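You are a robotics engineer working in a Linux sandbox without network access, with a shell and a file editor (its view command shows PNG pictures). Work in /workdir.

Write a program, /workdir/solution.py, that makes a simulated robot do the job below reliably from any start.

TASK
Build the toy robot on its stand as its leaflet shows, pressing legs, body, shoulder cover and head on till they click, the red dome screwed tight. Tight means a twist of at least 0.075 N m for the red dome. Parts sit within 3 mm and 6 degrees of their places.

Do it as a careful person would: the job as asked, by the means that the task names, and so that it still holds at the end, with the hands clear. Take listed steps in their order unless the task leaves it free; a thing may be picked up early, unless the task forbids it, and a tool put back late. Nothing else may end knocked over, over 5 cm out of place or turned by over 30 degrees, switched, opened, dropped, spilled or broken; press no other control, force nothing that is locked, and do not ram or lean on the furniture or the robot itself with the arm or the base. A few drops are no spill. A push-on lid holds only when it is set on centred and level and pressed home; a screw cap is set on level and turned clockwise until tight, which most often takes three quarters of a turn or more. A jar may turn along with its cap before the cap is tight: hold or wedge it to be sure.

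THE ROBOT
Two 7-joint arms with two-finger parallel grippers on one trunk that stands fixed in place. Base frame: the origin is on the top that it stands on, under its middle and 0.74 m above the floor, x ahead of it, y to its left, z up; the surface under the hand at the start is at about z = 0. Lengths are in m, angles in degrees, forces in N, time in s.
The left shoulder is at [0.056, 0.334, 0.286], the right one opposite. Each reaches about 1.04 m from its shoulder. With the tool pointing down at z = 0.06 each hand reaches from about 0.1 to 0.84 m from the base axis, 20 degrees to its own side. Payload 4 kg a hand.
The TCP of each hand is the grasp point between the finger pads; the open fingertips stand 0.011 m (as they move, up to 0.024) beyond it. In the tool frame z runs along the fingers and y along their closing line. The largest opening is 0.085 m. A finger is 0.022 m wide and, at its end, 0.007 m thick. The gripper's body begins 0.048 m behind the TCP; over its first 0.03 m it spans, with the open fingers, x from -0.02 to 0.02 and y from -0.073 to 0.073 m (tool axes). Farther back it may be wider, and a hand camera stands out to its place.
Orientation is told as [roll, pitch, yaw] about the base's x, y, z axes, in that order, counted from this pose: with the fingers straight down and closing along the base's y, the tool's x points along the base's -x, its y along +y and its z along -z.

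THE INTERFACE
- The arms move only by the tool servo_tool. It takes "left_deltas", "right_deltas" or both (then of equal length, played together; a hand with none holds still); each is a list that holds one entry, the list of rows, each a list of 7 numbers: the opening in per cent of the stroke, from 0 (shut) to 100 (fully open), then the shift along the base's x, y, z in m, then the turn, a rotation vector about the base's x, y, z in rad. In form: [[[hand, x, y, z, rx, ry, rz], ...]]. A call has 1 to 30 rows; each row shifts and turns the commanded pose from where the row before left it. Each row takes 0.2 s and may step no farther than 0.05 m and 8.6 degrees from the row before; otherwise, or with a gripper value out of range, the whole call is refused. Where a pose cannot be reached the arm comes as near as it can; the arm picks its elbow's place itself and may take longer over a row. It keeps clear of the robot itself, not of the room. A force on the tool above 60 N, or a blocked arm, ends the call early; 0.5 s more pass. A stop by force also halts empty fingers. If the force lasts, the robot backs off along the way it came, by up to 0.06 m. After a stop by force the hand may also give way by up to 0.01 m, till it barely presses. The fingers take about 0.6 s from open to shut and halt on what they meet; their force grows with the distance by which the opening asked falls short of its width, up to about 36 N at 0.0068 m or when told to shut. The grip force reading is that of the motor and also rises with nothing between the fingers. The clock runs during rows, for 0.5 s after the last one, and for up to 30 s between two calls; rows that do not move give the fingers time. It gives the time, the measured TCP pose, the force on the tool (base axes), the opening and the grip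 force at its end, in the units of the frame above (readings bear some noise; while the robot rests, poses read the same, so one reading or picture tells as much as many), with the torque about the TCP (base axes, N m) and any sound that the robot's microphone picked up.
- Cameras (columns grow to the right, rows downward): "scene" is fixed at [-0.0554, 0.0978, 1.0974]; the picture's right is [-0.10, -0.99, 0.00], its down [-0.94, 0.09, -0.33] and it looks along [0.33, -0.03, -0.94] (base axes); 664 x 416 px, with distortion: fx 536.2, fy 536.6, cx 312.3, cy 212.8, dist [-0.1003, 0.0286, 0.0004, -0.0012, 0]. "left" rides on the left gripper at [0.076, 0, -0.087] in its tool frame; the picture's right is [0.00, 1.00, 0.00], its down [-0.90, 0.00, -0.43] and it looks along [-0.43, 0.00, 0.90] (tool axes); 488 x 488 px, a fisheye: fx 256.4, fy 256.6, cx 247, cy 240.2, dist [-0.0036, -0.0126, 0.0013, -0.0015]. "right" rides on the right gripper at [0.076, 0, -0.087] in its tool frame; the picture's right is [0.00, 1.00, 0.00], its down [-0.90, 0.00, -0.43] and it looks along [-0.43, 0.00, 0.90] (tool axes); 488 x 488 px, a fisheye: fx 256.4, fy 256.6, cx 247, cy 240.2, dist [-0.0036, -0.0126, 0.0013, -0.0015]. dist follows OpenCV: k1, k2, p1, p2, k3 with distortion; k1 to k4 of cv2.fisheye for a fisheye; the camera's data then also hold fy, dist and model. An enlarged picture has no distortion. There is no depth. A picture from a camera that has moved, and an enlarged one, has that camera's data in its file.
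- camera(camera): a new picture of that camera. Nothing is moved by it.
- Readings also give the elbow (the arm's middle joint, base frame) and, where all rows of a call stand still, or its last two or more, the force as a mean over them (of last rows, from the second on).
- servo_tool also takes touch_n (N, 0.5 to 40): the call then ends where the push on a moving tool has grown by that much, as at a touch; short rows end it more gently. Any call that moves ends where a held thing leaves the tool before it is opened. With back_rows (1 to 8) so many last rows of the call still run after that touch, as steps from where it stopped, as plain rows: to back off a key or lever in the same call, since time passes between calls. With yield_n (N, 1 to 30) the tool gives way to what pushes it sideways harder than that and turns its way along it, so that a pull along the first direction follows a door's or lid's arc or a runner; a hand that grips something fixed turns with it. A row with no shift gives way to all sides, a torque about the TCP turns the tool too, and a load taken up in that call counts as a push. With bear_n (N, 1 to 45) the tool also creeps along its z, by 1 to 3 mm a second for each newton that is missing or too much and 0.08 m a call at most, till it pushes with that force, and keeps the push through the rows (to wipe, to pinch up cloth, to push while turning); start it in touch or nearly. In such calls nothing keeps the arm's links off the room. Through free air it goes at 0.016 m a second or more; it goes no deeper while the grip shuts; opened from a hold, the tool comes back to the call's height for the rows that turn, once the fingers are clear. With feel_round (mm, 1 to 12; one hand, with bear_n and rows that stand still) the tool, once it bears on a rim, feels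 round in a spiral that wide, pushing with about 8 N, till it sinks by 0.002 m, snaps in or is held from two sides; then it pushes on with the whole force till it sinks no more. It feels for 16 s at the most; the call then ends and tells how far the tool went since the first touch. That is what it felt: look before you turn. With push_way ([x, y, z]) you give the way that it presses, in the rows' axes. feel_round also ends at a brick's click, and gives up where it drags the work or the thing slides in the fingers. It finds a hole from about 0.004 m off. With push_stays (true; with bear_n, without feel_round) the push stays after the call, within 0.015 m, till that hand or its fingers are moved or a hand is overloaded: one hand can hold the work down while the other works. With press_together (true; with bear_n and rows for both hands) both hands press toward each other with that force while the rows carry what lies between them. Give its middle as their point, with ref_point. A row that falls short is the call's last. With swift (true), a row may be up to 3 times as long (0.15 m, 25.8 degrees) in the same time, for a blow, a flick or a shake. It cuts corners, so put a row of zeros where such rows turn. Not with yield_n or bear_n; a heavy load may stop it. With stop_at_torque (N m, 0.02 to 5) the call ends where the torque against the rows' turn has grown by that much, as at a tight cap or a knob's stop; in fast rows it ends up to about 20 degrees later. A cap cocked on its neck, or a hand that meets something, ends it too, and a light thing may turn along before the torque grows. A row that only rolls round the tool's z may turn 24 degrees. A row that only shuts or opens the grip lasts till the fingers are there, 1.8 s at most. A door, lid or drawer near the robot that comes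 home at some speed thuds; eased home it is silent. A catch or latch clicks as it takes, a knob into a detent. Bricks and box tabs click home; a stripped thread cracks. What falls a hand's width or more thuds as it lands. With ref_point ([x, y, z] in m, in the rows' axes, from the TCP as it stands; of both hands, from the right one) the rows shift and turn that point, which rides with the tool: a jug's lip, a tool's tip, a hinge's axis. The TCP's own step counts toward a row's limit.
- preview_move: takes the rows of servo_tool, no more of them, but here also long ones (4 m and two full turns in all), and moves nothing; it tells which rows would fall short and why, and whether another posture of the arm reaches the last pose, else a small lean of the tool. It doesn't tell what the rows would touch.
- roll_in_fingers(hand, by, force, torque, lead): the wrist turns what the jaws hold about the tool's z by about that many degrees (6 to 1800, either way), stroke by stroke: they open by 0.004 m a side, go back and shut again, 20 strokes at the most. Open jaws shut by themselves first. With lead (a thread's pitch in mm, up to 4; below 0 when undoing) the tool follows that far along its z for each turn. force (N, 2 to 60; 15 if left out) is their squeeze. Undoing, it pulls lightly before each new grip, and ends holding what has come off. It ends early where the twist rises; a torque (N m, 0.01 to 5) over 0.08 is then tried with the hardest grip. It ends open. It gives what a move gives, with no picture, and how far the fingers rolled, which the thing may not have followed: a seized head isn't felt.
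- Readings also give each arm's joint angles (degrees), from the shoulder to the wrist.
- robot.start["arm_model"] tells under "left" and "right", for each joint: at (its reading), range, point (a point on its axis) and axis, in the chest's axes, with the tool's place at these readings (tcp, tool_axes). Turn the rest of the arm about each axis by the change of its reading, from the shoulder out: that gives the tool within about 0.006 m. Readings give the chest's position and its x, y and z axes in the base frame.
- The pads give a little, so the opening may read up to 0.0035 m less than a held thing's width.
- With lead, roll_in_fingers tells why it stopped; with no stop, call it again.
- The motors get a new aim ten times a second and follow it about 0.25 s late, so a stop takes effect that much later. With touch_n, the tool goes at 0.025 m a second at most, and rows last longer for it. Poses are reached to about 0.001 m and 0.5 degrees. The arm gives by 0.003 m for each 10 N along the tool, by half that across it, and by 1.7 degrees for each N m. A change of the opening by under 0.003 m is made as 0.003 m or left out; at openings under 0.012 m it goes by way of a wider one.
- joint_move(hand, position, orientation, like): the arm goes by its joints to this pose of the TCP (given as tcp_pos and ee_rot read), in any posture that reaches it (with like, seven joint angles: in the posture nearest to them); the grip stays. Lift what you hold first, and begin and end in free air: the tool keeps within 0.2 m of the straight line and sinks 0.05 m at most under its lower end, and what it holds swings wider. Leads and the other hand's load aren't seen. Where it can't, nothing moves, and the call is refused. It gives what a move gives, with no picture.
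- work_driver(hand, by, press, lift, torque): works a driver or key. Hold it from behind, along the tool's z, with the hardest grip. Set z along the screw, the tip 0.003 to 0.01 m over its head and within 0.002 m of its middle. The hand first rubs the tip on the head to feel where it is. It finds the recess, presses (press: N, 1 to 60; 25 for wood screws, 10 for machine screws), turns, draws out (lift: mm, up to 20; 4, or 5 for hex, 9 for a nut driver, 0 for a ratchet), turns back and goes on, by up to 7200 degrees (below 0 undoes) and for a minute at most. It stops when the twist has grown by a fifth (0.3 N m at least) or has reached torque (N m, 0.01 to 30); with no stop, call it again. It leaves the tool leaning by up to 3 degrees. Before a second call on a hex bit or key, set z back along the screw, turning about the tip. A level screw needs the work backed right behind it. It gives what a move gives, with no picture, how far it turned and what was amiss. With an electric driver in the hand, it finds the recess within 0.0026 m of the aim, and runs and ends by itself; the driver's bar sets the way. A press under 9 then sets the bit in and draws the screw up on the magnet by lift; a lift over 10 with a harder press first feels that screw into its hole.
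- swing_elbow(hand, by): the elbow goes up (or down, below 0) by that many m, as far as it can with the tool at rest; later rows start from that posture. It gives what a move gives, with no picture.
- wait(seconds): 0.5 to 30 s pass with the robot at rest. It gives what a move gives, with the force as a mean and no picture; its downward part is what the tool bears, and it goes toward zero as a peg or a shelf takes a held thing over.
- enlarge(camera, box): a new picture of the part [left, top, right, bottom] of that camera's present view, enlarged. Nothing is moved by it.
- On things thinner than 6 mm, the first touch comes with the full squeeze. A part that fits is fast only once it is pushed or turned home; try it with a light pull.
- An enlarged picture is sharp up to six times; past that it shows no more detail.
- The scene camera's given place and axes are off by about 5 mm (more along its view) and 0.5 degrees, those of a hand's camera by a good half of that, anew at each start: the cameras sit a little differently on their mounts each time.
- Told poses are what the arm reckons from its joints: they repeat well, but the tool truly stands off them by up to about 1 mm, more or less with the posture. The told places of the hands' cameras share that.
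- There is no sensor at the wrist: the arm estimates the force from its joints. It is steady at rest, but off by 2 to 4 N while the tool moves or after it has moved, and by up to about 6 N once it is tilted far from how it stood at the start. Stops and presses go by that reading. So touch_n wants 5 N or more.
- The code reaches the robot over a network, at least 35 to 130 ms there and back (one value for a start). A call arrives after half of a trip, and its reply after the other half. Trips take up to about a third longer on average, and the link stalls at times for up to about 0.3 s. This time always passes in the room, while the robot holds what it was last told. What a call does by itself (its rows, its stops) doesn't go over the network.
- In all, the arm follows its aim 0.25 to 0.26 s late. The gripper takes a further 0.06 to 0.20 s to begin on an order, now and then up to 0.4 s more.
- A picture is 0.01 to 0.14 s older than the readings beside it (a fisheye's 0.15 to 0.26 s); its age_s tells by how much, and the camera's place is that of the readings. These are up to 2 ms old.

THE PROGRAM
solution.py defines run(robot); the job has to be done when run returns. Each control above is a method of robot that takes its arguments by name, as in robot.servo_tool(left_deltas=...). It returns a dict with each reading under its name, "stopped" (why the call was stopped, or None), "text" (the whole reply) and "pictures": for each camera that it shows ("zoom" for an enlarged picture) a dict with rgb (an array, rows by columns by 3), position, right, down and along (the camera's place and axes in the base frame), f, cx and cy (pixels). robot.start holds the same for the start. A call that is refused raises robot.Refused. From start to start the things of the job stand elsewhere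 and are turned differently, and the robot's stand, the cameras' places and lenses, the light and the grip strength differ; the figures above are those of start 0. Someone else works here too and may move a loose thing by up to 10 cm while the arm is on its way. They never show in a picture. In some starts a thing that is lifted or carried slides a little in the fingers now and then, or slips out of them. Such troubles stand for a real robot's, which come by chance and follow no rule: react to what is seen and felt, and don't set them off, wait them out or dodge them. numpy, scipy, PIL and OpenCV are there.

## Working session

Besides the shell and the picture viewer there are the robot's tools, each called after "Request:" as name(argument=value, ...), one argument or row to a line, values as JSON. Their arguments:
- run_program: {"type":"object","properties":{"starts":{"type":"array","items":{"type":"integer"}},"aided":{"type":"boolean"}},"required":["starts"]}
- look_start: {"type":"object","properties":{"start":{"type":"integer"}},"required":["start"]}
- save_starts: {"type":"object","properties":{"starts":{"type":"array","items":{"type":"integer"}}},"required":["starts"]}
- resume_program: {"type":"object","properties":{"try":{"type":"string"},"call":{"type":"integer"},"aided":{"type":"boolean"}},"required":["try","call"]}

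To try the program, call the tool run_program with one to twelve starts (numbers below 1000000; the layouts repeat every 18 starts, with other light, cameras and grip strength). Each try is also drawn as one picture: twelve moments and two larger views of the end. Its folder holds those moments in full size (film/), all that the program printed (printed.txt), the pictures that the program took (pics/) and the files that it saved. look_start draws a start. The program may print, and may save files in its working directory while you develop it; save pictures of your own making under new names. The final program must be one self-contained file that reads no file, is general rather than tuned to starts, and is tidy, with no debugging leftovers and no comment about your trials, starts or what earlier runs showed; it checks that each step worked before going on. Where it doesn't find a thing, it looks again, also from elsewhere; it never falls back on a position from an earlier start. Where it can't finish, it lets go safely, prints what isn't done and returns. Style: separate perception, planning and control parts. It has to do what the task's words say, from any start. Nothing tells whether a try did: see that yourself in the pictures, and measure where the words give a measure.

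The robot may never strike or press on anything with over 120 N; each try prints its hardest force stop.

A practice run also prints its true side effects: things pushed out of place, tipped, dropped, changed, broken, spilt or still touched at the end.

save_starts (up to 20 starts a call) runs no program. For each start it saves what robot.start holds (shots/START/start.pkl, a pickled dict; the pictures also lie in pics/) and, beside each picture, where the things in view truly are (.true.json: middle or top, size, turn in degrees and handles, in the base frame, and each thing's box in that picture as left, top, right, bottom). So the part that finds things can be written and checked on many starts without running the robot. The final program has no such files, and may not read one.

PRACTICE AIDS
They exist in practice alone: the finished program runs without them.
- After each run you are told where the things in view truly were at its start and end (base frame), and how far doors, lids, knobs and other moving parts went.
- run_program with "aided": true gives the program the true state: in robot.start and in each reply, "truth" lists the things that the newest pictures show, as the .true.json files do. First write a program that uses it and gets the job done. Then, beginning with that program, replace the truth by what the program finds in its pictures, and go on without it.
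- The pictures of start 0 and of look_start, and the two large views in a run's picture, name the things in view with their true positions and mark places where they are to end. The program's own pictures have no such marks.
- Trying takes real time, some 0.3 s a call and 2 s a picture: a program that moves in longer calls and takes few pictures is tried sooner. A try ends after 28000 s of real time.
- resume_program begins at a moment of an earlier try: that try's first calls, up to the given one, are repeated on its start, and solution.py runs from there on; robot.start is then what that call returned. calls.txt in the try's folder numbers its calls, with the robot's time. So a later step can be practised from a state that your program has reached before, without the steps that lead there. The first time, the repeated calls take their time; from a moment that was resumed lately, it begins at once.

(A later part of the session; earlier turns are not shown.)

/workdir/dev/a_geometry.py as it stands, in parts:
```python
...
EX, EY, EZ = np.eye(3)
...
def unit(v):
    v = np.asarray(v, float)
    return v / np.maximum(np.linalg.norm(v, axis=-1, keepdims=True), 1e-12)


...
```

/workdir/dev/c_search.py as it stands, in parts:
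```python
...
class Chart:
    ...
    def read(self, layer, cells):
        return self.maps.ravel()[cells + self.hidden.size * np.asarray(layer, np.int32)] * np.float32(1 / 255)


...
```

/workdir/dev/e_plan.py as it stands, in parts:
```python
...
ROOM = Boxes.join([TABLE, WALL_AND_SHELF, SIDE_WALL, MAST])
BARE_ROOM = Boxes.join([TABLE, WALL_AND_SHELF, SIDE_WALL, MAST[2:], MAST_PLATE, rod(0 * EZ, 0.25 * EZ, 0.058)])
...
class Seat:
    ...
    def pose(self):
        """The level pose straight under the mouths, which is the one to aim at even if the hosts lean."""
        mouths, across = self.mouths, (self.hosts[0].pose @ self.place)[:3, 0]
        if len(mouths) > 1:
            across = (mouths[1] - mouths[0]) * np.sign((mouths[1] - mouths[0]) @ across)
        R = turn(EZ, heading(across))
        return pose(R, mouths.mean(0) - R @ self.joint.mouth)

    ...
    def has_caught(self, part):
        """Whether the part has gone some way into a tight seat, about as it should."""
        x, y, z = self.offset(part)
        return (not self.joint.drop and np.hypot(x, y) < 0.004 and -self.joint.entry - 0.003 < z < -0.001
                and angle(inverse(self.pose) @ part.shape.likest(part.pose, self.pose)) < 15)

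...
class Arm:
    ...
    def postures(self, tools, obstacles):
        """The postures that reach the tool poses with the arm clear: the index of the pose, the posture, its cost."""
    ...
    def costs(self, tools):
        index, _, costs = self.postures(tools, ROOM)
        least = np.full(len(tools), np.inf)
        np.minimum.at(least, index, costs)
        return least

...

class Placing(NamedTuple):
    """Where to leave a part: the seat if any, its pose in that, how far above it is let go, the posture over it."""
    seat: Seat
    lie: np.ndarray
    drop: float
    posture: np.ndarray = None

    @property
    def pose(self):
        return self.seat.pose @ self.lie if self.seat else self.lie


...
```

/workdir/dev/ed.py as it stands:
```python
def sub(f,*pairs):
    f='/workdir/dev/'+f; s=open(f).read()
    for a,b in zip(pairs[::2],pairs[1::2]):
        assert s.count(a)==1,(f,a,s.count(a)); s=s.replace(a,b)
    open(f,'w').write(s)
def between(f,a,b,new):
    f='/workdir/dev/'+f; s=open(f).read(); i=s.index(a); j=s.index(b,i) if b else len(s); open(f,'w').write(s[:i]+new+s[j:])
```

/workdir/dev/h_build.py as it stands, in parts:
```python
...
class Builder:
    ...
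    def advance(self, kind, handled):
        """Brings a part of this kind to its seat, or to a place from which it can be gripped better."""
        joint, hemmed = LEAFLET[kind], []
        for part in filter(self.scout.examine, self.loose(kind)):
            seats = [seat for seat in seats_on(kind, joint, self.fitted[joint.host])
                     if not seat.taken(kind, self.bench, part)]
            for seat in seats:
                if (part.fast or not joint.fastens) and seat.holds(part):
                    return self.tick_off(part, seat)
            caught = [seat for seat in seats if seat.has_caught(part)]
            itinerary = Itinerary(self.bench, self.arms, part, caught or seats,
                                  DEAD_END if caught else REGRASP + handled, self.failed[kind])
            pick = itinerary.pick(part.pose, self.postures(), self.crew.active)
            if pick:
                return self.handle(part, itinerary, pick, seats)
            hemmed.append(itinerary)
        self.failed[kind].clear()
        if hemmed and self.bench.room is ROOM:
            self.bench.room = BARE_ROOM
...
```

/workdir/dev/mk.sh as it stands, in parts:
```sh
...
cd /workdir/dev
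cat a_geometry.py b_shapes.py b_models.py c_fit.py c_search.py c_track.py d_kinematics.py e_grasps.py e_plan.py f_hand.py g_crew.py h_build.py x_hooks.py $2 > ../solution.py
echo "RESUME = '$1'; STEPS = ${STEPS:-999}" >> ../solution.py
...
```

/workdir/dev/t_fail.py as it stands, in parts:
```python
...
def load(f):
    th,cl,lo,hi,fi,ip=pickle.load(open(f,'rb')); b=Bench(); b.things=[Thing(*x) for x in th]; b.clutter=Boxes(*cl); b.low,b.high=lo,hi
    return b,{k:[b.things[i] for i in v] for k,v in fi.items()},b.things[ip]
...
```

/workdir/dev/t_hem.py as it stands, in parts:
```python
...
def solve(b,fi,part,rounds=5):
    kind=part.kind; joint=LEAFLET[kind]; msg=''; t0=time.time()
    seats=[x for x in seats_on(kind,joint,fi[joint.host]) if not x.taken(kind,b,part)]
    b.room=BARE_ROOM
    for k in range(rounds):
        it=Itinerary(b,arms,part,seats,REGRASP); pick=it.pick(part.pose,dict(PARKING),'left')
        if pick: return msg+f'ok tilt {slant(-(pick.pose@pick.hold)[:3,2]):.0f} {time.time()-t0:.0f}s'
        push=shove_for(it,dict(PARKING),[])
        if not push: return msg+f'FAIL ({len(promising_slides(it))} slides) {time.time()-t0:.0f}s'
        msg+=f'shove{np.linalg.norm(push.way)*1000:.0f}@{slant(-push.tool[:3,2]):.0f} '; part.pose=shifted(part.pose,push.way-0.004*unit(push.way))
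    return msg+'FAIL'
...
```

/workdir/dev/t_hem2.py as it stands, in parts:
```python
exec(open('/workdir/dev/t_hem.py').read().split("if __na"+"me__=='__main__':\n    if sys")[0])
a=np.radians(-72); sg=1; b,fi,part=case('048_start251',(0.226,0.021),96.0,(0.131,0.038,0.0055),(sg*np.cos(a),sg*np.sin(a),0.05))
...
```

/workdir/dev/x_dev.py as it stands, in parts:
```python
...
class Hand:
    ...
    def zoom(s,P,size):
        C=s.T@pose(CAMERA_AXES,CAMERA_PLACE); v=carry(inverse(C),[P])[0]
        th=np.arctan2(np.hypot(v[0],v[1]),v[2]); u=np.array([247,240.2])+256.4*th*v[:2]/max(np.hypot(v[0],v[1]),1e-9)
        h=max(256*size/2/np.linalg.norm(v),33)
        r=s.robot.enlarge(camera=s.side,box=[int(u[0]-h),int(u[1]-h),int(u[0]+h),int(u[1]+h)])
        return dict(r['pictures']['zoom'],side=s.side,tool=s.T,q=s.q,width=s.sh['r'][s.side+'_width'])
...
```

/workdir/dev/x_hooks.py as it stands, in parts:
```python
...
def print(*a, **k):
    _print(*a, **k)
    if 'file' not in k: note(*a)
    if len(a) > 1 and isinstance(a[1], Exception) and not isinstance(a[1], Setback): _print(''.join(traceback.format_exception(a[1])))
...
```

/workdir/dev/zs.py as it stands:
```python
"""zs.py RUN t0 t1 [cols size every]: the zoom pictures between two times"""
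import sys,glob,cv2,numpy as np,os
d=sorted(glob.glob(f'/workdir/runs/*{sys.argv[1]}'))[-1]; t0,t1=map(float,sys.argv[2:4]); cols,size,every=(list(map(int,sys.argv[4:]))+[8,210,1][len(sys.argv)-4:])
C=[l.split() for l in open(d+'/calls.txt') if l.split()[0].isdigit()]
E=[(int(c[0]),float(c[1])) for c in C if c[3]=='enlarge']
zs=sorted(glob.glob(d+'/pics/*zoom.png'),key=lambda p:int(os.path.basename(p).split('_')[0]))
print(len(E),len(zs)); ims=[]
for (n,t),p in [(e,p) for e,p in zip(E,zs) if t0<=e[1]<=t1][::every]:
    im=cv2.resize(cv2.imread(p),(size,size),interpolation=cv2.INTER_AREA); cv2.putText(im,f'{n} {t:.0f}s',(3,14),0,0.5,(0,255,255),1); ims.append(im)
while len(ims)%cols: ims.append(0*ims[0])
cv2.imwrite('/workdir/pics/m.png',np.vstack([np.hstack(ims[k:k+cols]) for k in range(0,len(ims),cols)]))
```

View /workdir/runs/051_start272/film.png

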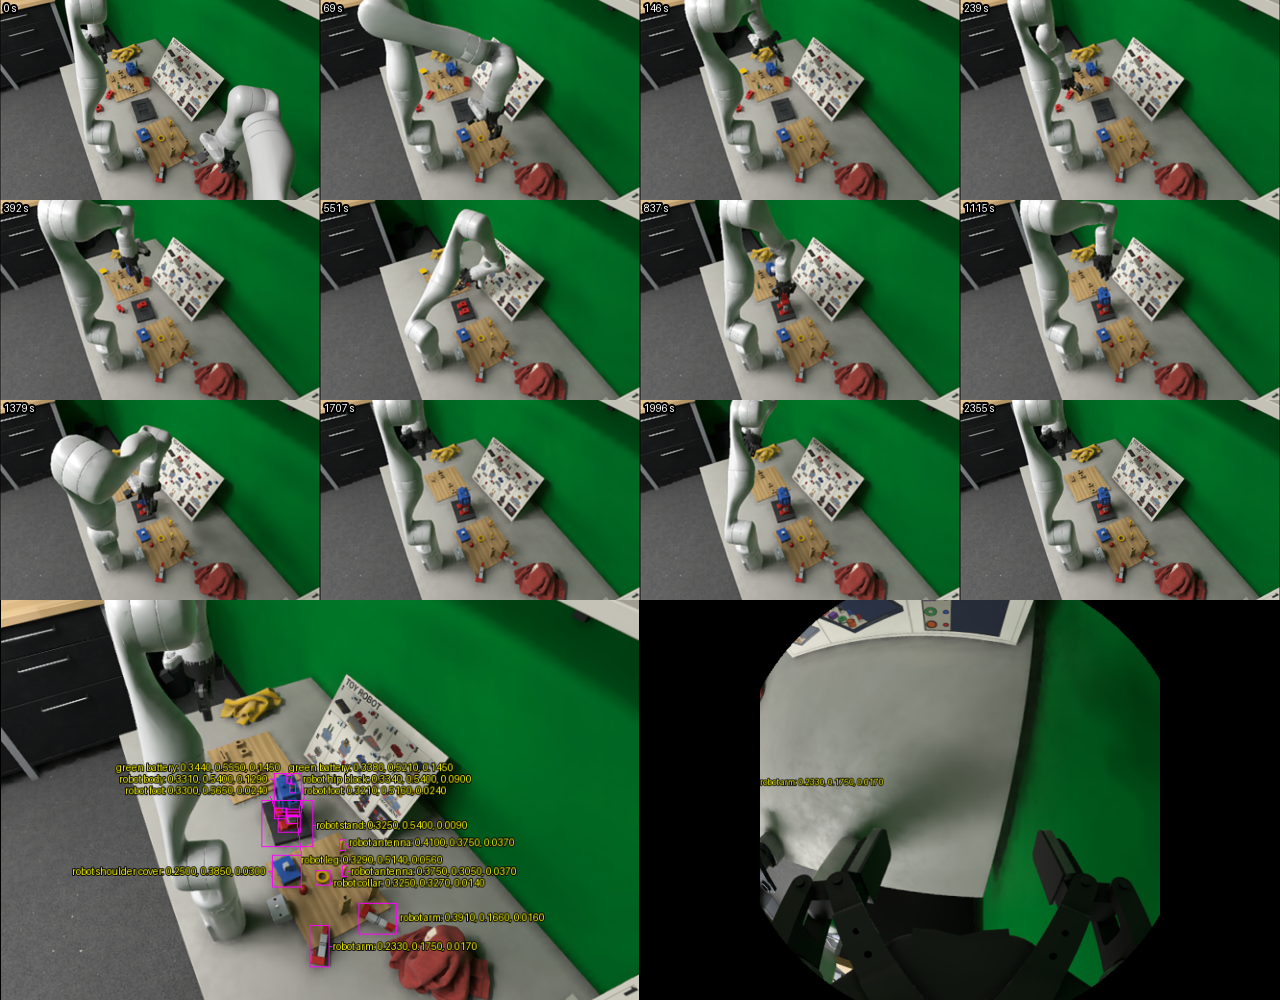

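```bash
cd /workdir/dev; cat > t_pos.py <<'EOF'
import sys,glob,json,os
d=sorted(glob.glob(f'/workdir/runs/*{sys.argv[1]}'))[-1]; t0,t1=map(float,sys.argv[2:4])
C=[l.split() for l in open(d+'/calls.txt') if l.split()[0].isdigit()]
zs=iter(sorted(glob.glob(d+'/pics/*zoom.json'),key=lambda p:int(os.path.basename(p).split('_')[0])))
s=''
for c in C:
    if c[3]=='enlarge':
        j=json.load(open(next(zs)))
        if t0<=float(c[1])<=t1: print(s,c[0],c[1],[round(v,2) for v in j['position']],[round(v,1) for v in j['along']]); 
        s=''
    elif c[3]!='wait': s+=c[3][0]
EOF
python3 t_pos.py 051_start272 1300 1520; python3 zs.py 051_start272 1300 1500 8 160
```

```text
j 873 1305.9 [0.25, 0.57, 0.28] [0.6, -0.4, -0.7]
sj 877 1309.5 [0.24, 0.54, 0.28] [0.6, -0.4, -0.7]
j 880 1313.5 [0.44, 0.51, 0.28] [-0.5, -0.2, -0.8]
j 883 1318.5 [0.16, 0.76, 0.36] [0.3, -0.0, -0.9]
 884 1318.6 [0.16, 0.76, 0.36] [0.3, -0.0, -0.9]
 885 1318.7 [0.16, 0.76, 0.36] [0.3, -0.0, -0.9]
 886 1318.8 [0.16, 0.76, 0.36] [0.3, -0.0, -0.9]
j 889 1330.1 [0.34, 0.76, 0.36] [-0.3, -0.0, -0.9]
 890 1330.2 [0.34, 0.76, 0.36] [-0.3, -0.0, -0.9]
 891 1330.2 [0.34, 0.76, 0.36] [-0.3, -0.0, -0.9]
 892 1330.3 [0.34, 0.76, 0.36] [-0.3, -0.0, -0.9]
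jjj 897 1347.5 [0.2, -0.01, 0.36] [0.3, 0.0, -0.9]
 898 1347.6 [0.2, -0.01, 0.36] [0.3, 0.0, -0.9]
 899 1347.7 [0.2, -0.01, 0.36] [0.3, 0.0, -0.9]
 900 1347.8 [0.2, -0.01, 0.36] [0.3, 0.0, -0.9]
j 903 1358.7 [0.4, -0.08, 0.36] [-0.3, -0.0, -0.9]
 904 1358.8 [0.4, -0.08, 0.36] [-0.3, -0.0, -0.9]
 905 1358.8 [0.4, -0.08, 0.36] [-0.3, -0.0, -0.9]
 906 1358.9 [0.4, -0.08, 0.36] [-0.3, -0.0, -0.9]
jj 910 1368.0 [0.2, 0.79, 0.36] [0.3, 0.0, -0.9]
 911 1368.0 [0.2, 0.79, 0.36] [0.3, 0.0, -0.9]
 912 1368.1 [0.2, 0.79, 0.36] [0.3, 0.0, -0.9]
 913 1368.2 [0.2, 0.79, 0.36] [0.3, 0.0, -0.9]
j 916 1371.6 [0.2, 0.59, 0.36] [0.3, -0.0, -0.9]
 917 1371.7 [0.2, 0.59, 0.36] [0.3, -0.0, -0.9]
 918 1371.7 [0.2, 0.59, 0.36] [0.3, -0.0, -0.9]
 919 1371.8 [0.2, 0.59, 0.36] [0.3, -0.0, -0.9]
j 922 1379.8 [0.2, 0.39, 0.36] [0.3, 0.0, -0.9]
 923 1379.9 [0.2, 0.39, 0.36] [0.3, 0.0, -0.9]
 924 1380.0 [0.2, 0.39, 0.36] [0.3, 0.0, -0.9]
 925 1380.1 [0.2, 0.39, 0.36] [0.3, 0.0, -0.9]
jj 929 1396.8 [0.2, 0.19, 0.36] [0.3, 0.0, -0.9]
 930 1396.9 [0.2, 0.19, 0.36] [0.3, 0.0, -0.9]
 931 1396.9 [0.2, 0.19, 0.36] [0.3, 0.0, -0.9]
 932 1397.0 [0.2, 0.19, 0.36] [0.3, 0.0, -0.9]
j 935 1408.3 [0.4, 0.09, 0.36] [-0.3, 0.0, -1.0]
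 936 1408.4 [0.4, 0.09, 0.36] [-0.3, 0.0, -1.0]
 937 1408.5 [0.4, 0.09, 0.36] [-0.3, 0.0, -1.0]
 938 1408.5 [0.4, 0.09, 0.36] [-0.3, 0.0, -0.9]
j 941 1416.3 [0.4, 0.29, 0.36] [-0.3, -0.0, -0.9]
 942 1416.3 [0.4, 0.29, 0.36] [-0.3, -0.0, -0.9]
 943 1416.4 [0.4, 0.29, 0.36] [-0.3, -0.0, -0.9]
 944 1416.5 [0.4, 0.29, 0.36] [-0.3, -0.0, -0.9]
j 947 1421.1 [0.4, 0.49, 0.36] [-0.3, 0.0, -0.9]
 948 1421.2 [0.4, 0.49, 0.36] [-0.3, 0.0, -0.9]
 949 1421.3 [0.4, 0.49, 0.36] [-0.3, 0.0, -0.9]
 950 1421.3 [0.4, 0.49, 0.36] [-0.3, 0.0, -0.9]
j 953 1428.5 [0.4, 0.69, 0.36] [-0.3, -0.0, -0.9]
 954 1428.6 [0.4, 0.69, 0.36] [-0.3, -0.0, -0.9]
 955 1428.7 [0.4, 0.69, 0.36] [-0.3, -0.0, -0.9]
 956 1428.8 [0.4, 0.69, 0.36] [-0.3, -0.0, -0.9]
j 959 1432.3 [0.4, 0.86, 0.36] [-0.3, -0.0, -0.9]
 960 1432.4 [0.4, 0.86, 0.36] [-0.3, -0.0, -0.9]
 961 1432.4 [0.4, 0.86, 0.36] [-0.3, -0.0, -0.9]
 962 1432.5 [0.4, 0.86, 0.36] [-0.3, -0.0, -0.9]
sj 966 1445.7 [0.3, 0.98, 0.14] [0.7, -0.1, -0.7]
j 969 1450.0 [0.42, 1.03, 0.17] [0.0, -0.1, -1.0]
jjj 974 1462.8 [0.24, 0.12, 0.36] [-0.1, 0.0, -1.0]
 975 1462.8 [0.24, 0.12, 0.36] [-0.1, 0.0, -1.0]
 976 1462.9 [0.24, 0.12, 0.36] [-0.1, 0.0, -1.0]
 977 1463.0 [0.24, 0.12, 0.36] [-0.1, 0.0, -1.0]
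j 980 1466.4 [0.24, -0.08, 0.36] [-0.1, 0.0, -1.0]
 981 1466.4 [0.24, -0.08, 0.36] [-0.1, 0.0, -1.0]
 982 1466.5 [0.24, -0.08, 0.36] [-0.1, 0.0, -1.0]
 983 1466.6 [0.24, -0.08, 0.36] [-0.1, 0.0, -1.0]
jj 987 1480.9 [0.44, 0.05, 0.36] [0.1, -0.0, -1.0]
 988 1481.0 [0.44, 0.05, 0.36] [0.1, -0.0, -1.0]
 989 1481.0 [0.44, 0.05, 0.36] [0.1, -0.0, -1.0]
 990 1481.1 [0.44, 0.05, 0.36] [0.1, -0.0, -1.0]
jjjj 996 1493.9 [0.24, 0.92, 0.36] [-0.1, 0.0, -1.0]
 997 1494.0 [0.24, 0.92, 0.36] [-0.1, 0.0, -1.0]
 998 1494.0 [0.24, 0.92, 0.36] [-0.1, 0.0, -1.0]
 999 1494.1 [0.24, 0.92, 0.36] [-0.1, 0.0, -1.0]
j 1002 1497.9 [0.24, 0.72, 0.36] [-0.1, 0.0, -1.0]
 1003 1498.0 [0.24, 0.72, 0.36] [-0.1, 0.0, -1.0]
 1004 1498.0 [0.24, 0.72, 0.36] [-0.1, 0.0, -1.0]
 1005 1498.1 [0.24, 0.72, 0.36] [-0.1, 0.0, -1.0]
j 1008 1501.2 [0.24, 0.52, 0.36] [-0.1, 0.0, -1.0]
 1009 1501.3 [0.24, 0.52, 0.36] [-0.1, 0.0, -1.0]
 1010 1501.4 [0.24, 0.52, 0.36] [-0.1, 0.0, -1.0]
 1011 1501.4 [0.24, 0.52, 0.36] [-0.1, 0.0, -1.0]
j 1014 1507.1 [0.24, 0.32, 0.36] [-0.1, -0.0, -1.0]
 1015 1507.2 [0.24, 0.32, 0.36] [-0.1, -0.0, -1.0]
 1016 1507.2 [0.24, 0.32, 0.36] [-0.1, -0.0, -1.0]
 1017 1507.3 [0.24, 0.32, 0.36] [-0.1, -0.0, -1.0]
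jj 1021 1517.3 [0.44, 0.22, 0.36] [0.1, -0.0, -1.0]
 1022 1517.4 [0.44, 0.22, 0.36] [0.1, -0.0, -1.0]
 1023 1517.5 [0.44, 0.22, 0.36] [0.1, -0.0, -1.0]
 1024 1517.5 [0.44, 0.22, 0.36] [0.1, -0.0, -1.0]
675 675
```

View /workdir/pics/m.png

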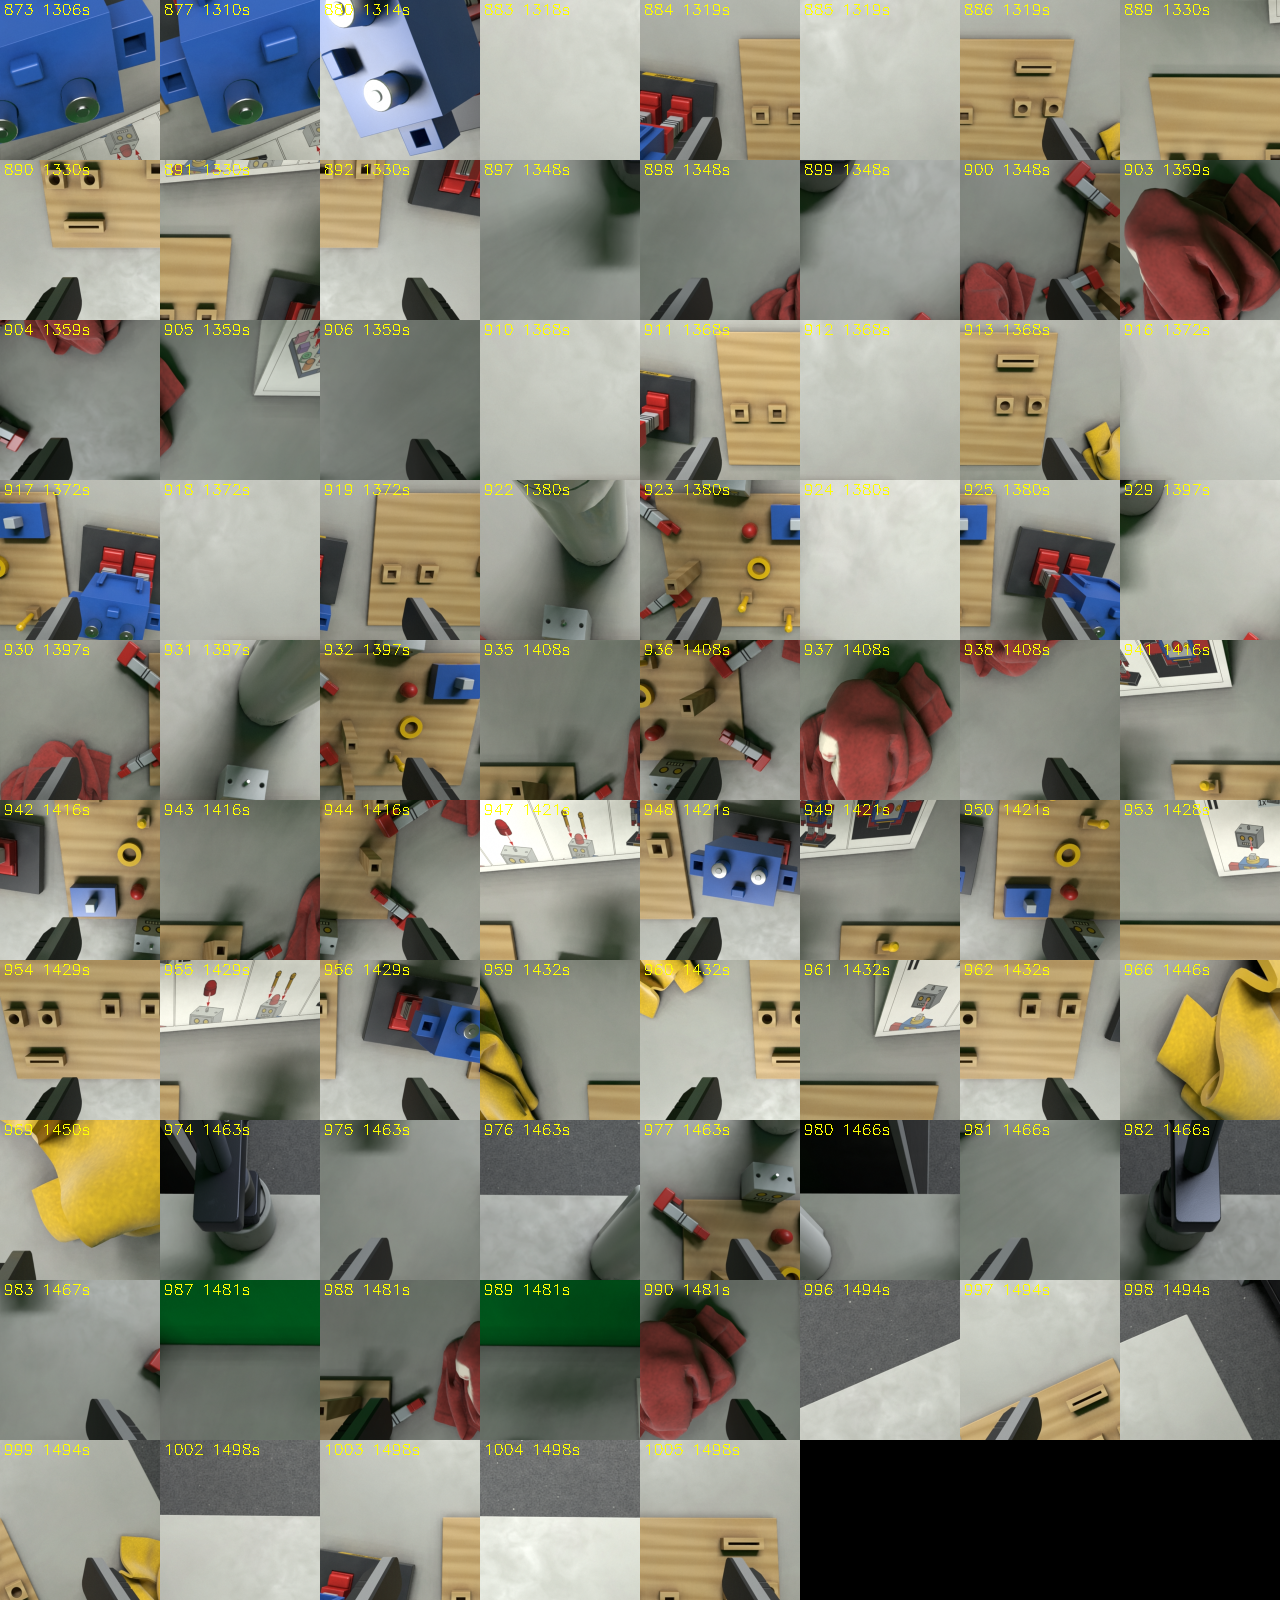

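```bash
cd /workdir/dev; python3 t_pos.py 051_start272 1225 1305 | grep -v "^ "; awk '$1>838 && $1<874' ../runs/051_start272/calls.txt | grep -v "enlarge\|wait" | tr '\n' ';'
```

```text
jjjs 830 1232.5 [0.2, 0.77, 0.09] [-0.2, 0.9, -0.3]
ss 834 1235.8 [0.3, 0.81, 0.09] [-0.2, 0.9, -0.3]
s 837 1238.0 [0.27, 0.77, 0.09] [-0.2, 0.9, -0.3]
sssss 844 1246.5 [0.25, 0.82, 0.04] [-0.2, 0.9, -0.3]
ssssssssssssssssj 863 1280.7 [0.17, 0.57, 0.3] [0.4, -0.2, -0.9]
j 866 1289.3 [0.48, 0.52, 0.3] [-0.4, 0.0, -0.9]
sj 870 1298.5 [0.45, 0.54, 0.28] [-0.7, 0.0, -0.7]
839 1241.0 s servo_tool;840 1242.4 s servo_tool;841 1243.8 s servo_tool;842 1245.4 s servo_tool;845 1248.8 s servo_tool;846 1250.8 s servo_tool;847 1252.8 s servo_tool;848 1254.5 s servo_tool;849 1256.3 s servo_tool;850 1258.0 s servo_tool;851 1259.8 s servo_tool;852 1261.5 s servo_tool;853 1263.3 s servo_tool;854 1265.1 s servo_tool;855 1266.8 s servo_tool;856 1268.6 s servo_tool;857 1270.3 s servo_tool;858 1272.2 s servo_tool;859 1274.1 s servo_tool;860 1276.3 s servo_tool;861 1279.5 s joint_move;864 1288.2 s joint_move;867 1295.4 s servo_tool;868 1297.4 s joint_move;871 1304.8 s joint_move;
```

```bash
cd /workdir/dev; grep -n "turns" *.py | grep -v "^t_\|^x_\|b_models" | cut -c1-190; sed -n '/def likenesses/,/^def \|^class /p' b_shapes.py | head -90; sed -n '/^class Thing/,/^def /p' b_models.py c_fit.py | head -60
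```

```text
b_shapes.py:99:    """What a thing looks like and what room it takes; so many turns about z leave it alike, 0 if it is round."""
b_shapes.py:101:    def __init__(self, *pieces, step=2.0, turns=1, reversible=False):
b_shapes.py:102:        self.pieces, self.turns, self.reversible = pieces, turns, reversible
b_shapes.py:174:            twin = spin and (self.turns in (0, 4) or self.turns == 2 and any(
b_shapes.py:185:        """The turns that leave it alike."""
b_shapes.py:186:        turns = pose(turn(EZ, np.arange(0, 360, 360 / self.turns if self.turns else step)))
b_shapes.py:187:        return np.concatenate([turns, turns @ pose(turn(EX, 180.0), 2 * self.middle)]) if self.reversible else turns
c_search.py:180:    if not shape.turns:
c_search.py:203:    turns = Rotation.create_group('O').as_matrix()
c_search.py:204:    turns = turns[(np.abs(np.log(np.abs(turns) @ main.half / main.half)) < 0.15).all(1)]
c_search.py:205:    return distinct(shape, T @ pose(turns, pivot - turns @ pivot), 8, 0.003, 8)
c_search.py:404:        if not shape.turns:
c_track.py:105:    """How a held thing may have moved: it turns about the closing line only, and one view shows little of its depth."""
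e_grasps.py:16:        spans = {0: (181, 0, 1), 4: (181, 0, 90)}.get(shape.turns, (360, 360, 360))
e_plan.py:294:            rolls = not shape.turns and abs(T[2, 2]) < 0.99
f_hand.py:100:        """Plays rows of shifts and turns with the present opening."""
g_crew.py:192:        """Fits a thing to close views, and to new ones if it turns out to lie off their middle."""
    def likenesses(self, step=30):
        """The turns that leave it alike."""
        turns = pose(turn(EZ, np.arange(0, 360, 360 / self.turns if self.turns else step)))
        return np.concatenate([turns, turns @ pose(turn(EX, 180.0), 2 * self.middle)]) if self.reversible else turns

    def likest(self, T, goal):
        """The pose T, turned as near to the goal as leaves the shape alike."""
        options = T @ self.likenesses(1)
        return options[angle(inverse(goal) @ options).argmin()]

    def hides(self, points, owner, eye):
        """Which of its own surface points the shape hides from an eye, all in its own frame."""
        hit = crossed((points @ SLABS.T)[:, None] - self.slab_middles, ((eye - points) @ SLABS.T)[:, None],
                      self.slab_halves)
        return (hit & (np.arange(hit.shape[1]) != owner[:, None])).any(1)
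```

```bash
cd /workdir/dev; sed -n '/^def refit/,/^def /p' c_fit.py c_search.py; sed -n '/^def reconsider/,/^def /p;/^def nearby/,/^def /p' c_search.py; python3 - <<'EOF'
import pickle,numpy as np
np.set_printoptions(precision=3,suppress=True)
for T in pickle.load(open('/tmp/p264.pkl','rb')): print(T)
EOF
```

```text
[[ 0.387 -0.398  0.832  0.239]
 [ 0.264  0.912  0.313  0.544]
 [-0.883  0.098  0.458  0.002]
 [ 0.     0.     0.     1.   ]]
[[ 0.245 -0.382  0.891  0.237]
 [ 0.65   0.747  0.142  0.542]
 [-0.719  0.544  0.431  0.005]
 [ 0.     0.     0.     1.   ]]
```

```bash
cd /workdir/dev; sed -n 165,290p c_search.py; sed -n 395,412p c_search.py; grep -n "def refit" -A22 c_*.py
```

```text
def anneal(shape, T, rate, random, level, rounds=10, tries=20):
    """Lets each pose climb to the best rating near it; gives the poses and ratings, the best first."""
    rows = np.arange(len(T))
    for shift in np.geomspace(0.004, 0.0009, rounds):
        variants = np.repeat(T[:, None], tries, 1)
        variants[:, 1:] = jiggled(shape, variants[:, 1:], shift, np.degrees(2.4 * shift / shape.size), random, level)
        ratings = rate(variants.reshape(-1, 4, 4)).reshape(len(T), tries)
        T, best = variants[rows, ratings.argmax(1)], ratings.max(1)
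    order = np.argsort(-best)
    return T[order], best[order]


def apart(shape, T, others):
    """How far the shape at the pose T is from lying as at each of the other poses (m)."""
    probes = np.array([shape.low, shape.high, (shape.low[0], shape.high[1], shape.high[2])])
    if not shape.turns:
        probes = probes * EZ
    mine = carry(T @ shape.likenesses(360), probes)
    return np.linalg.norm(carry(others, probes)[..., None, :, :] - mine, axis=-1).max(-1).min(-1)


def distinct(shape, T, count, gap, crowd):
    """The first poses that differ by the gap, with at most a crowd of them on one spot."""
    centres, kept = carry(T, [shape.middle])[:, 0], []
    left = np.ones(len(T), bool)
    while left.any() and len(kept) < count:
        kept.append(left.argmax())
        near = np.linalg.norm(centres - centres[kept[-1]], axis=1) < 0.35 * shape.size
        if near[kept].sum() < crowd:
            near[near] = apart(shape, T[kept[-1]], T[near]) < gap
        left &= ~near
    return T[kept]


def lookalikes(shape, T):
    """The poses in which the shape's main piece fills about the same room."""
    main = shape.pieces[0]
    pivot = shape.middle if main.circular else main.centre
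    turns = Rotation.create_group('O').as_matrix()
    turns = turns[(np.abs(np.log(np.abs(turns) @ main.half / main.half)) < 0.15).all(1)]
    return distinct(shape, T @ pose(turns, pivot - turns @ pivot), 8, 0.003, 8)


def edges_found(shape, T, view, blockers):
    """How many of the shape's edge points the view shows where they should be, and how many it should show."""
    outline = Outline(shape, T, view, blockers)
    return (outline.match(view.mount.doubt)[1] @ outline.weight, outline.weight.sum()) if len(outline) > 3 else (0, 0)


def evidence(shape, T, views, blockers):
    """The share of the expected edges and colours that the views show, and the sum of what speaks for the pose."""
    edges, coloured, faces = np.zeros(2), 0.0, 0.0
    for view in views:
        counts, (index, square) = edges_found(shape, T, view, blockers), shape.facing(carry(inverse(T), [view.eye])[0])
        edges += counts
        if counts[1] and len(index):
            points = carry(T, shape.patches['place'][index])
            cells, shown = cells_of(view, points)
            square = square * (shown & ~view.blocked(points, blockers))
            coloured += view.chart.read(BEARINGS + shape.patches['colour'][index], cells) @ square
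            faces += square.sum()
    share = edges[0] / (edges[1] + 8) * (0.25 + 0.75 * (coloured + 0.5) / (faces + 0.5))
    return share, (edges[0] - 0.3 * edges[1] - 2.0 * (faces - coloured)) * shape.step


class Thing:
    """A thing of some kind, where it is believed to be; a part is fast once it has clicked or is screwed tight."""

    def __init__(self, kind, T, share=1.0):
        self.kind, self.shape, self.pose, self.share, self.fast = kind, SHAPES[kind], T, share, False

    @property
    def boxes(self):
        return self.shape.boxes.at(self.pose)

    @property
    def middle(self):
        return carry(self.pose, [self.shape.middle])[0]

    @property
    def hull(self):
        return carry(self.pose, self.shape.hull)

    def become(self, found):
        self.pose, self.share = found.pose, found.share


def sure(thing, margin=0.0):
    return thing.share > SURE.get(thing.kind, 0.45) + margin


def boxes_of(things):
    return Boxes.join(thing.boxes for thing in things)


def lattice(low, high, pitch):
    """Points on the table between two corners."""
    x, y = np.meshgrid(np.arange(low[0], high[0], pitch), np.arange(low[1], high[1], pitch))
    return np.stack([x, y, 0 * x], -1)


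def top_heights(points, fixed):
    """The heights of the highest of the upright boxes over each point, or of the table."""
    tops = fixed.frames[:, 2, 3] + fixed.halves[:, 2]
    return in_batches(lambda some: np.max((fixed.grown(EZ).distances(some) < 0) * tops, -1, initial=0.0), points)


def tinted(views, points, colour):
    """The share of the views that show this colour at each point."""
    total, count = np.zeros((2,) + points.shape[:-1])
    for view in views:
        cells, shown = cells_of(view, points)
        total, count = total + shown * view.chart.read(BEARINGS + colour, cells), count + shown
    return total / np.maximum(count, 1)


def busy(views, points, radius, known, past_cloths):
    """How clearly edges of crossing bearings, not those of the known boxes, lie within the radius of each point."""
    best = np.zeros(len(points))
    for view in views:
        chart, (cells, shown) = view.chart, cells_of(view, points)
        explained = chart.hidden | chart.covered(view, known) | (chart.maps[BEARINGS + CLOTH] > 127) * past_cloths
        layers = chart.maps[:BEARINGS] * (1 - cv2.dilate(explained.astype(np.uint8), disc(4)))
        window = np.ones((2 * int(radius * CHART_F / view.eye[2]) + 1,) * 2)
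        near = np.array([cv2.dilate(cv2.blur(layer, (5, 5)), window) for layer in layers])
        best = np.maximum(best, shown * np.minimum(near, np.roll(near, BEARINGS // 2, 0)).max(0).ravel()[cells] / 255)
    if kind in FURNISHINGS:
        return best_fits(kind, level_guesses(kind, views, low, high, random), views, others, random, count, 100)
    shape, sockets = SHAPES[kind], SOCKETS.get(kind, {})
    found = [Thing(kind, other.pose @ place, 0.0) for other in others for place in sockets.get(other.kind, ())]
    found = [thing for thing in found if np.all((low < thing.middle[:2]) & (thing.middle[:2] < high))]
    for effort in (1, 4):
        chains = 60 * effort + 30 * count
        T = [likeliest(shape, loose_guesses(kind, views, low, high, others, random, effort), views, 50 * chains)
             for _ in range(effort)]
        if not shape.turns:
            T.append(likeliest(shape, upright_guesses(views, low, high, others, effort), views, 50 * chains))
        found = best_fits(kind, np.concatenate(T), views, others, random, count, chains, found)
        if sum(map(sure, found)) == count:
            break
    return found


def calibrate(things, views, spreads):
c_track.py:7:def refit(thing, views, others, prior, spread=0.002):
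c_track.py-8-    """The thing where the views show it, near where it is believed to be; a narrow fit is less led by shadows."""
c_track.py-9-    blockers = boxes_of(others)
c_track.py-10-    poses = [fit(thing.shape, thing.pose, views, blockers, reach, prior)[0] for reach in sorted({spread, 0.001})]
c_track.py-11-    return max((Thing(thing.kind, T, evidence(thing.shape, T, views, blockers)[0]) for T in poses),
c_track.py-12-               key=lambda option: option.share)
c_track.py-13-
c_track.py-14-
c_track.py-15-def levelled(thing):
c_track.py-16-    """The thing with its steepest axis set upright."""
c_track.py-17-    axis = thing.pose[:3, np.abs(thing.pose[2, :3]).argmax()]
c_track.py-18-    return Thing(thing.kind, nudged(thing.pose, np.r_[0, 0, 0, rotvec(align(axis, axis[2] * EZ))], thing.middle))
c_track.py-19-
c_track.py-20-
c_track.py-21-def reconsider(thing, views, others):
c_track.py-22-    """The best fit of the thing, of the poses that look like its own and of its own made level."""
c_track.py-23-    def weight(option):
c_track.py-24-        return evidence(option.shape, option.pose, views, boxes_of(others))[1]
c_track.py-25-
c_track.py-26-    poses = lookalikes(thing.shape, thing.pose)
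c_track.py-27-    poses = poses[poses[:, 2, 2] > 0.99] if thing.kind in FURNISHINGS else poses
c_track.py-28-    options = [refit(Thing(thing.kind, T), views, others, resting(thing.kind), 0.003) for T in poses]
c_track.py-29-    if thing.kind in COUNTS:
```

```bash
cd /workdir/dev; cp -r /workdir/dev /workdir/dev_bak_1900; python3 - <<'EOF'
exec(open('ed.py').read())
sub('e_plan.py','''class Placing(NamedTuple):''','''def unrolled(part):
    """The pose of a part; a round one that does not stand is rolled till its x axis, the closing line, is level."""
    axis = part.pose[:3, 2]
    if part.shape.turns or abs(axis[2]) > 0.97:
        return part.pose
    level = unit(np.cross(EZ, axis))
    return pose(np.array([level, np.cross(axis, level), axis]).T, part.pose[:3, 3])


class Placing(NamedTuple):''',
'''self.postures(tools, ROOM)''','''self.postures(tools, BARE_ROOM)''')
sub('h_build.py','''            caught = [seat for seat in seats if seat.has_caught(part)]
''','''            part.pose, caught = unrolled(part), [seat for seat in seats if seat.has_caught(part)]
''')
sub('t_hem.py',"    b.room=BARE_ROOM\n","    b.room=BARE_ROOM; part.pose=unrolled(part)\n")
EOF
cat dv.py | head -20; (python3 t_hem.py a > /tmp/a.txt 2>&1 &  python3 t_hem.py b > /tmp/b.txt 2>&1; wait); cat /tmp/a.txt /tmp/b.txt
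```

```text
import os; os.environ['OMP_NUM_THREADS']=os.environ['OPENBLAS_NUM_THREADS']='1'
exec(open('/workdir/dev/devfit.py').read()); cv2.setNumThreads(1)
import glob
S0=pickle.load(open('/workdir/shots/0/start.pkl','rb'))
chains={s:Chain(S0['arm_model'][s],S0['chest position']) for s in ('left','right')}; arms=[Arm(s,chains) for s in chains]
def rundir(r): return sorted(glob.glob(f'/workdir/runs/*{r}'))[-1]
def state(r,n=None):
    fs=sorted(glob.glob(rundir(r)+'/state_*.pkl'),key=lambda f:int(f.split('_')[-1][:-4])); s=pickle.load(open(fs[n] if n is not None and n<20 else fs[-1] if n is None else rundir(r)+f'/state_{n}.pkl','rb'))
    b=Bench(); b.things=[Thing(*x) for x in s['things']]; b.clutter=Boxes(*s['cloths']); b.low,b.high=s['low'],s['high']
    return b,{k:[b.things[i] for i in v] for k,v in s['fitted'].items()},s
def snapshot(r,n):
    d=pickle.load(open(glob.glob(rundir(r)+f'/v{n:03d}_*.pkl')[0],'rb')); vs=[]; ms={}
    for o in d['views']:
        m=ms.setdefault(o['offset'].tobytes(),Mount()); m.offset,m.cast,m.doubt=o['offset'],o['cast'],0.0005
        v=View(dict(rgb=cv2.imdecode(o['rgb'],1),right=o['told'][:3,0],down=o['told'][:3,1],along=o['told'][:3,2],position=o['told'][:3,3],f=o['f'],cx=o['centre'][0],cy=o['centre'][1]),m,Boxes(*o['hand'])); v.sag=o['sag']; vs.append(v)
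    return vs,[Thing(*x) for x in d['things']],[Thing(*x) for x in d['others']],d['truth']
def showsnaps(r,ns,cols=4,size=400,overlay=True):
    ims=[]
    for n in ns:
        vs,ts,os_,_=snapshot(r,n)
was [227.2  21.6   9.4] 95.79670501531217
269 shove24@18 shove24@40 FAIL (31 slides) 77s [151.   38.    5.5]
was [227.2  21.6   9.4] 95.79670501531217
269 ok tilt 12 3s [131.   38.    5.5]
was [363.2 549.5  10. ] -152.2641932989776
264 -0.7543365632526515 FAIL (34 slides) 37s [260.2 552.3  13.6]
was [363.2 549.5  10. ] -152.2641932989776
264 2.2435778256832015 ok tilt 39 3s [259.9 546.1  16.6]
[0.3 0.1 0. ]
270 FAIL (29 slides) 32s [41. 58.  7.]
```

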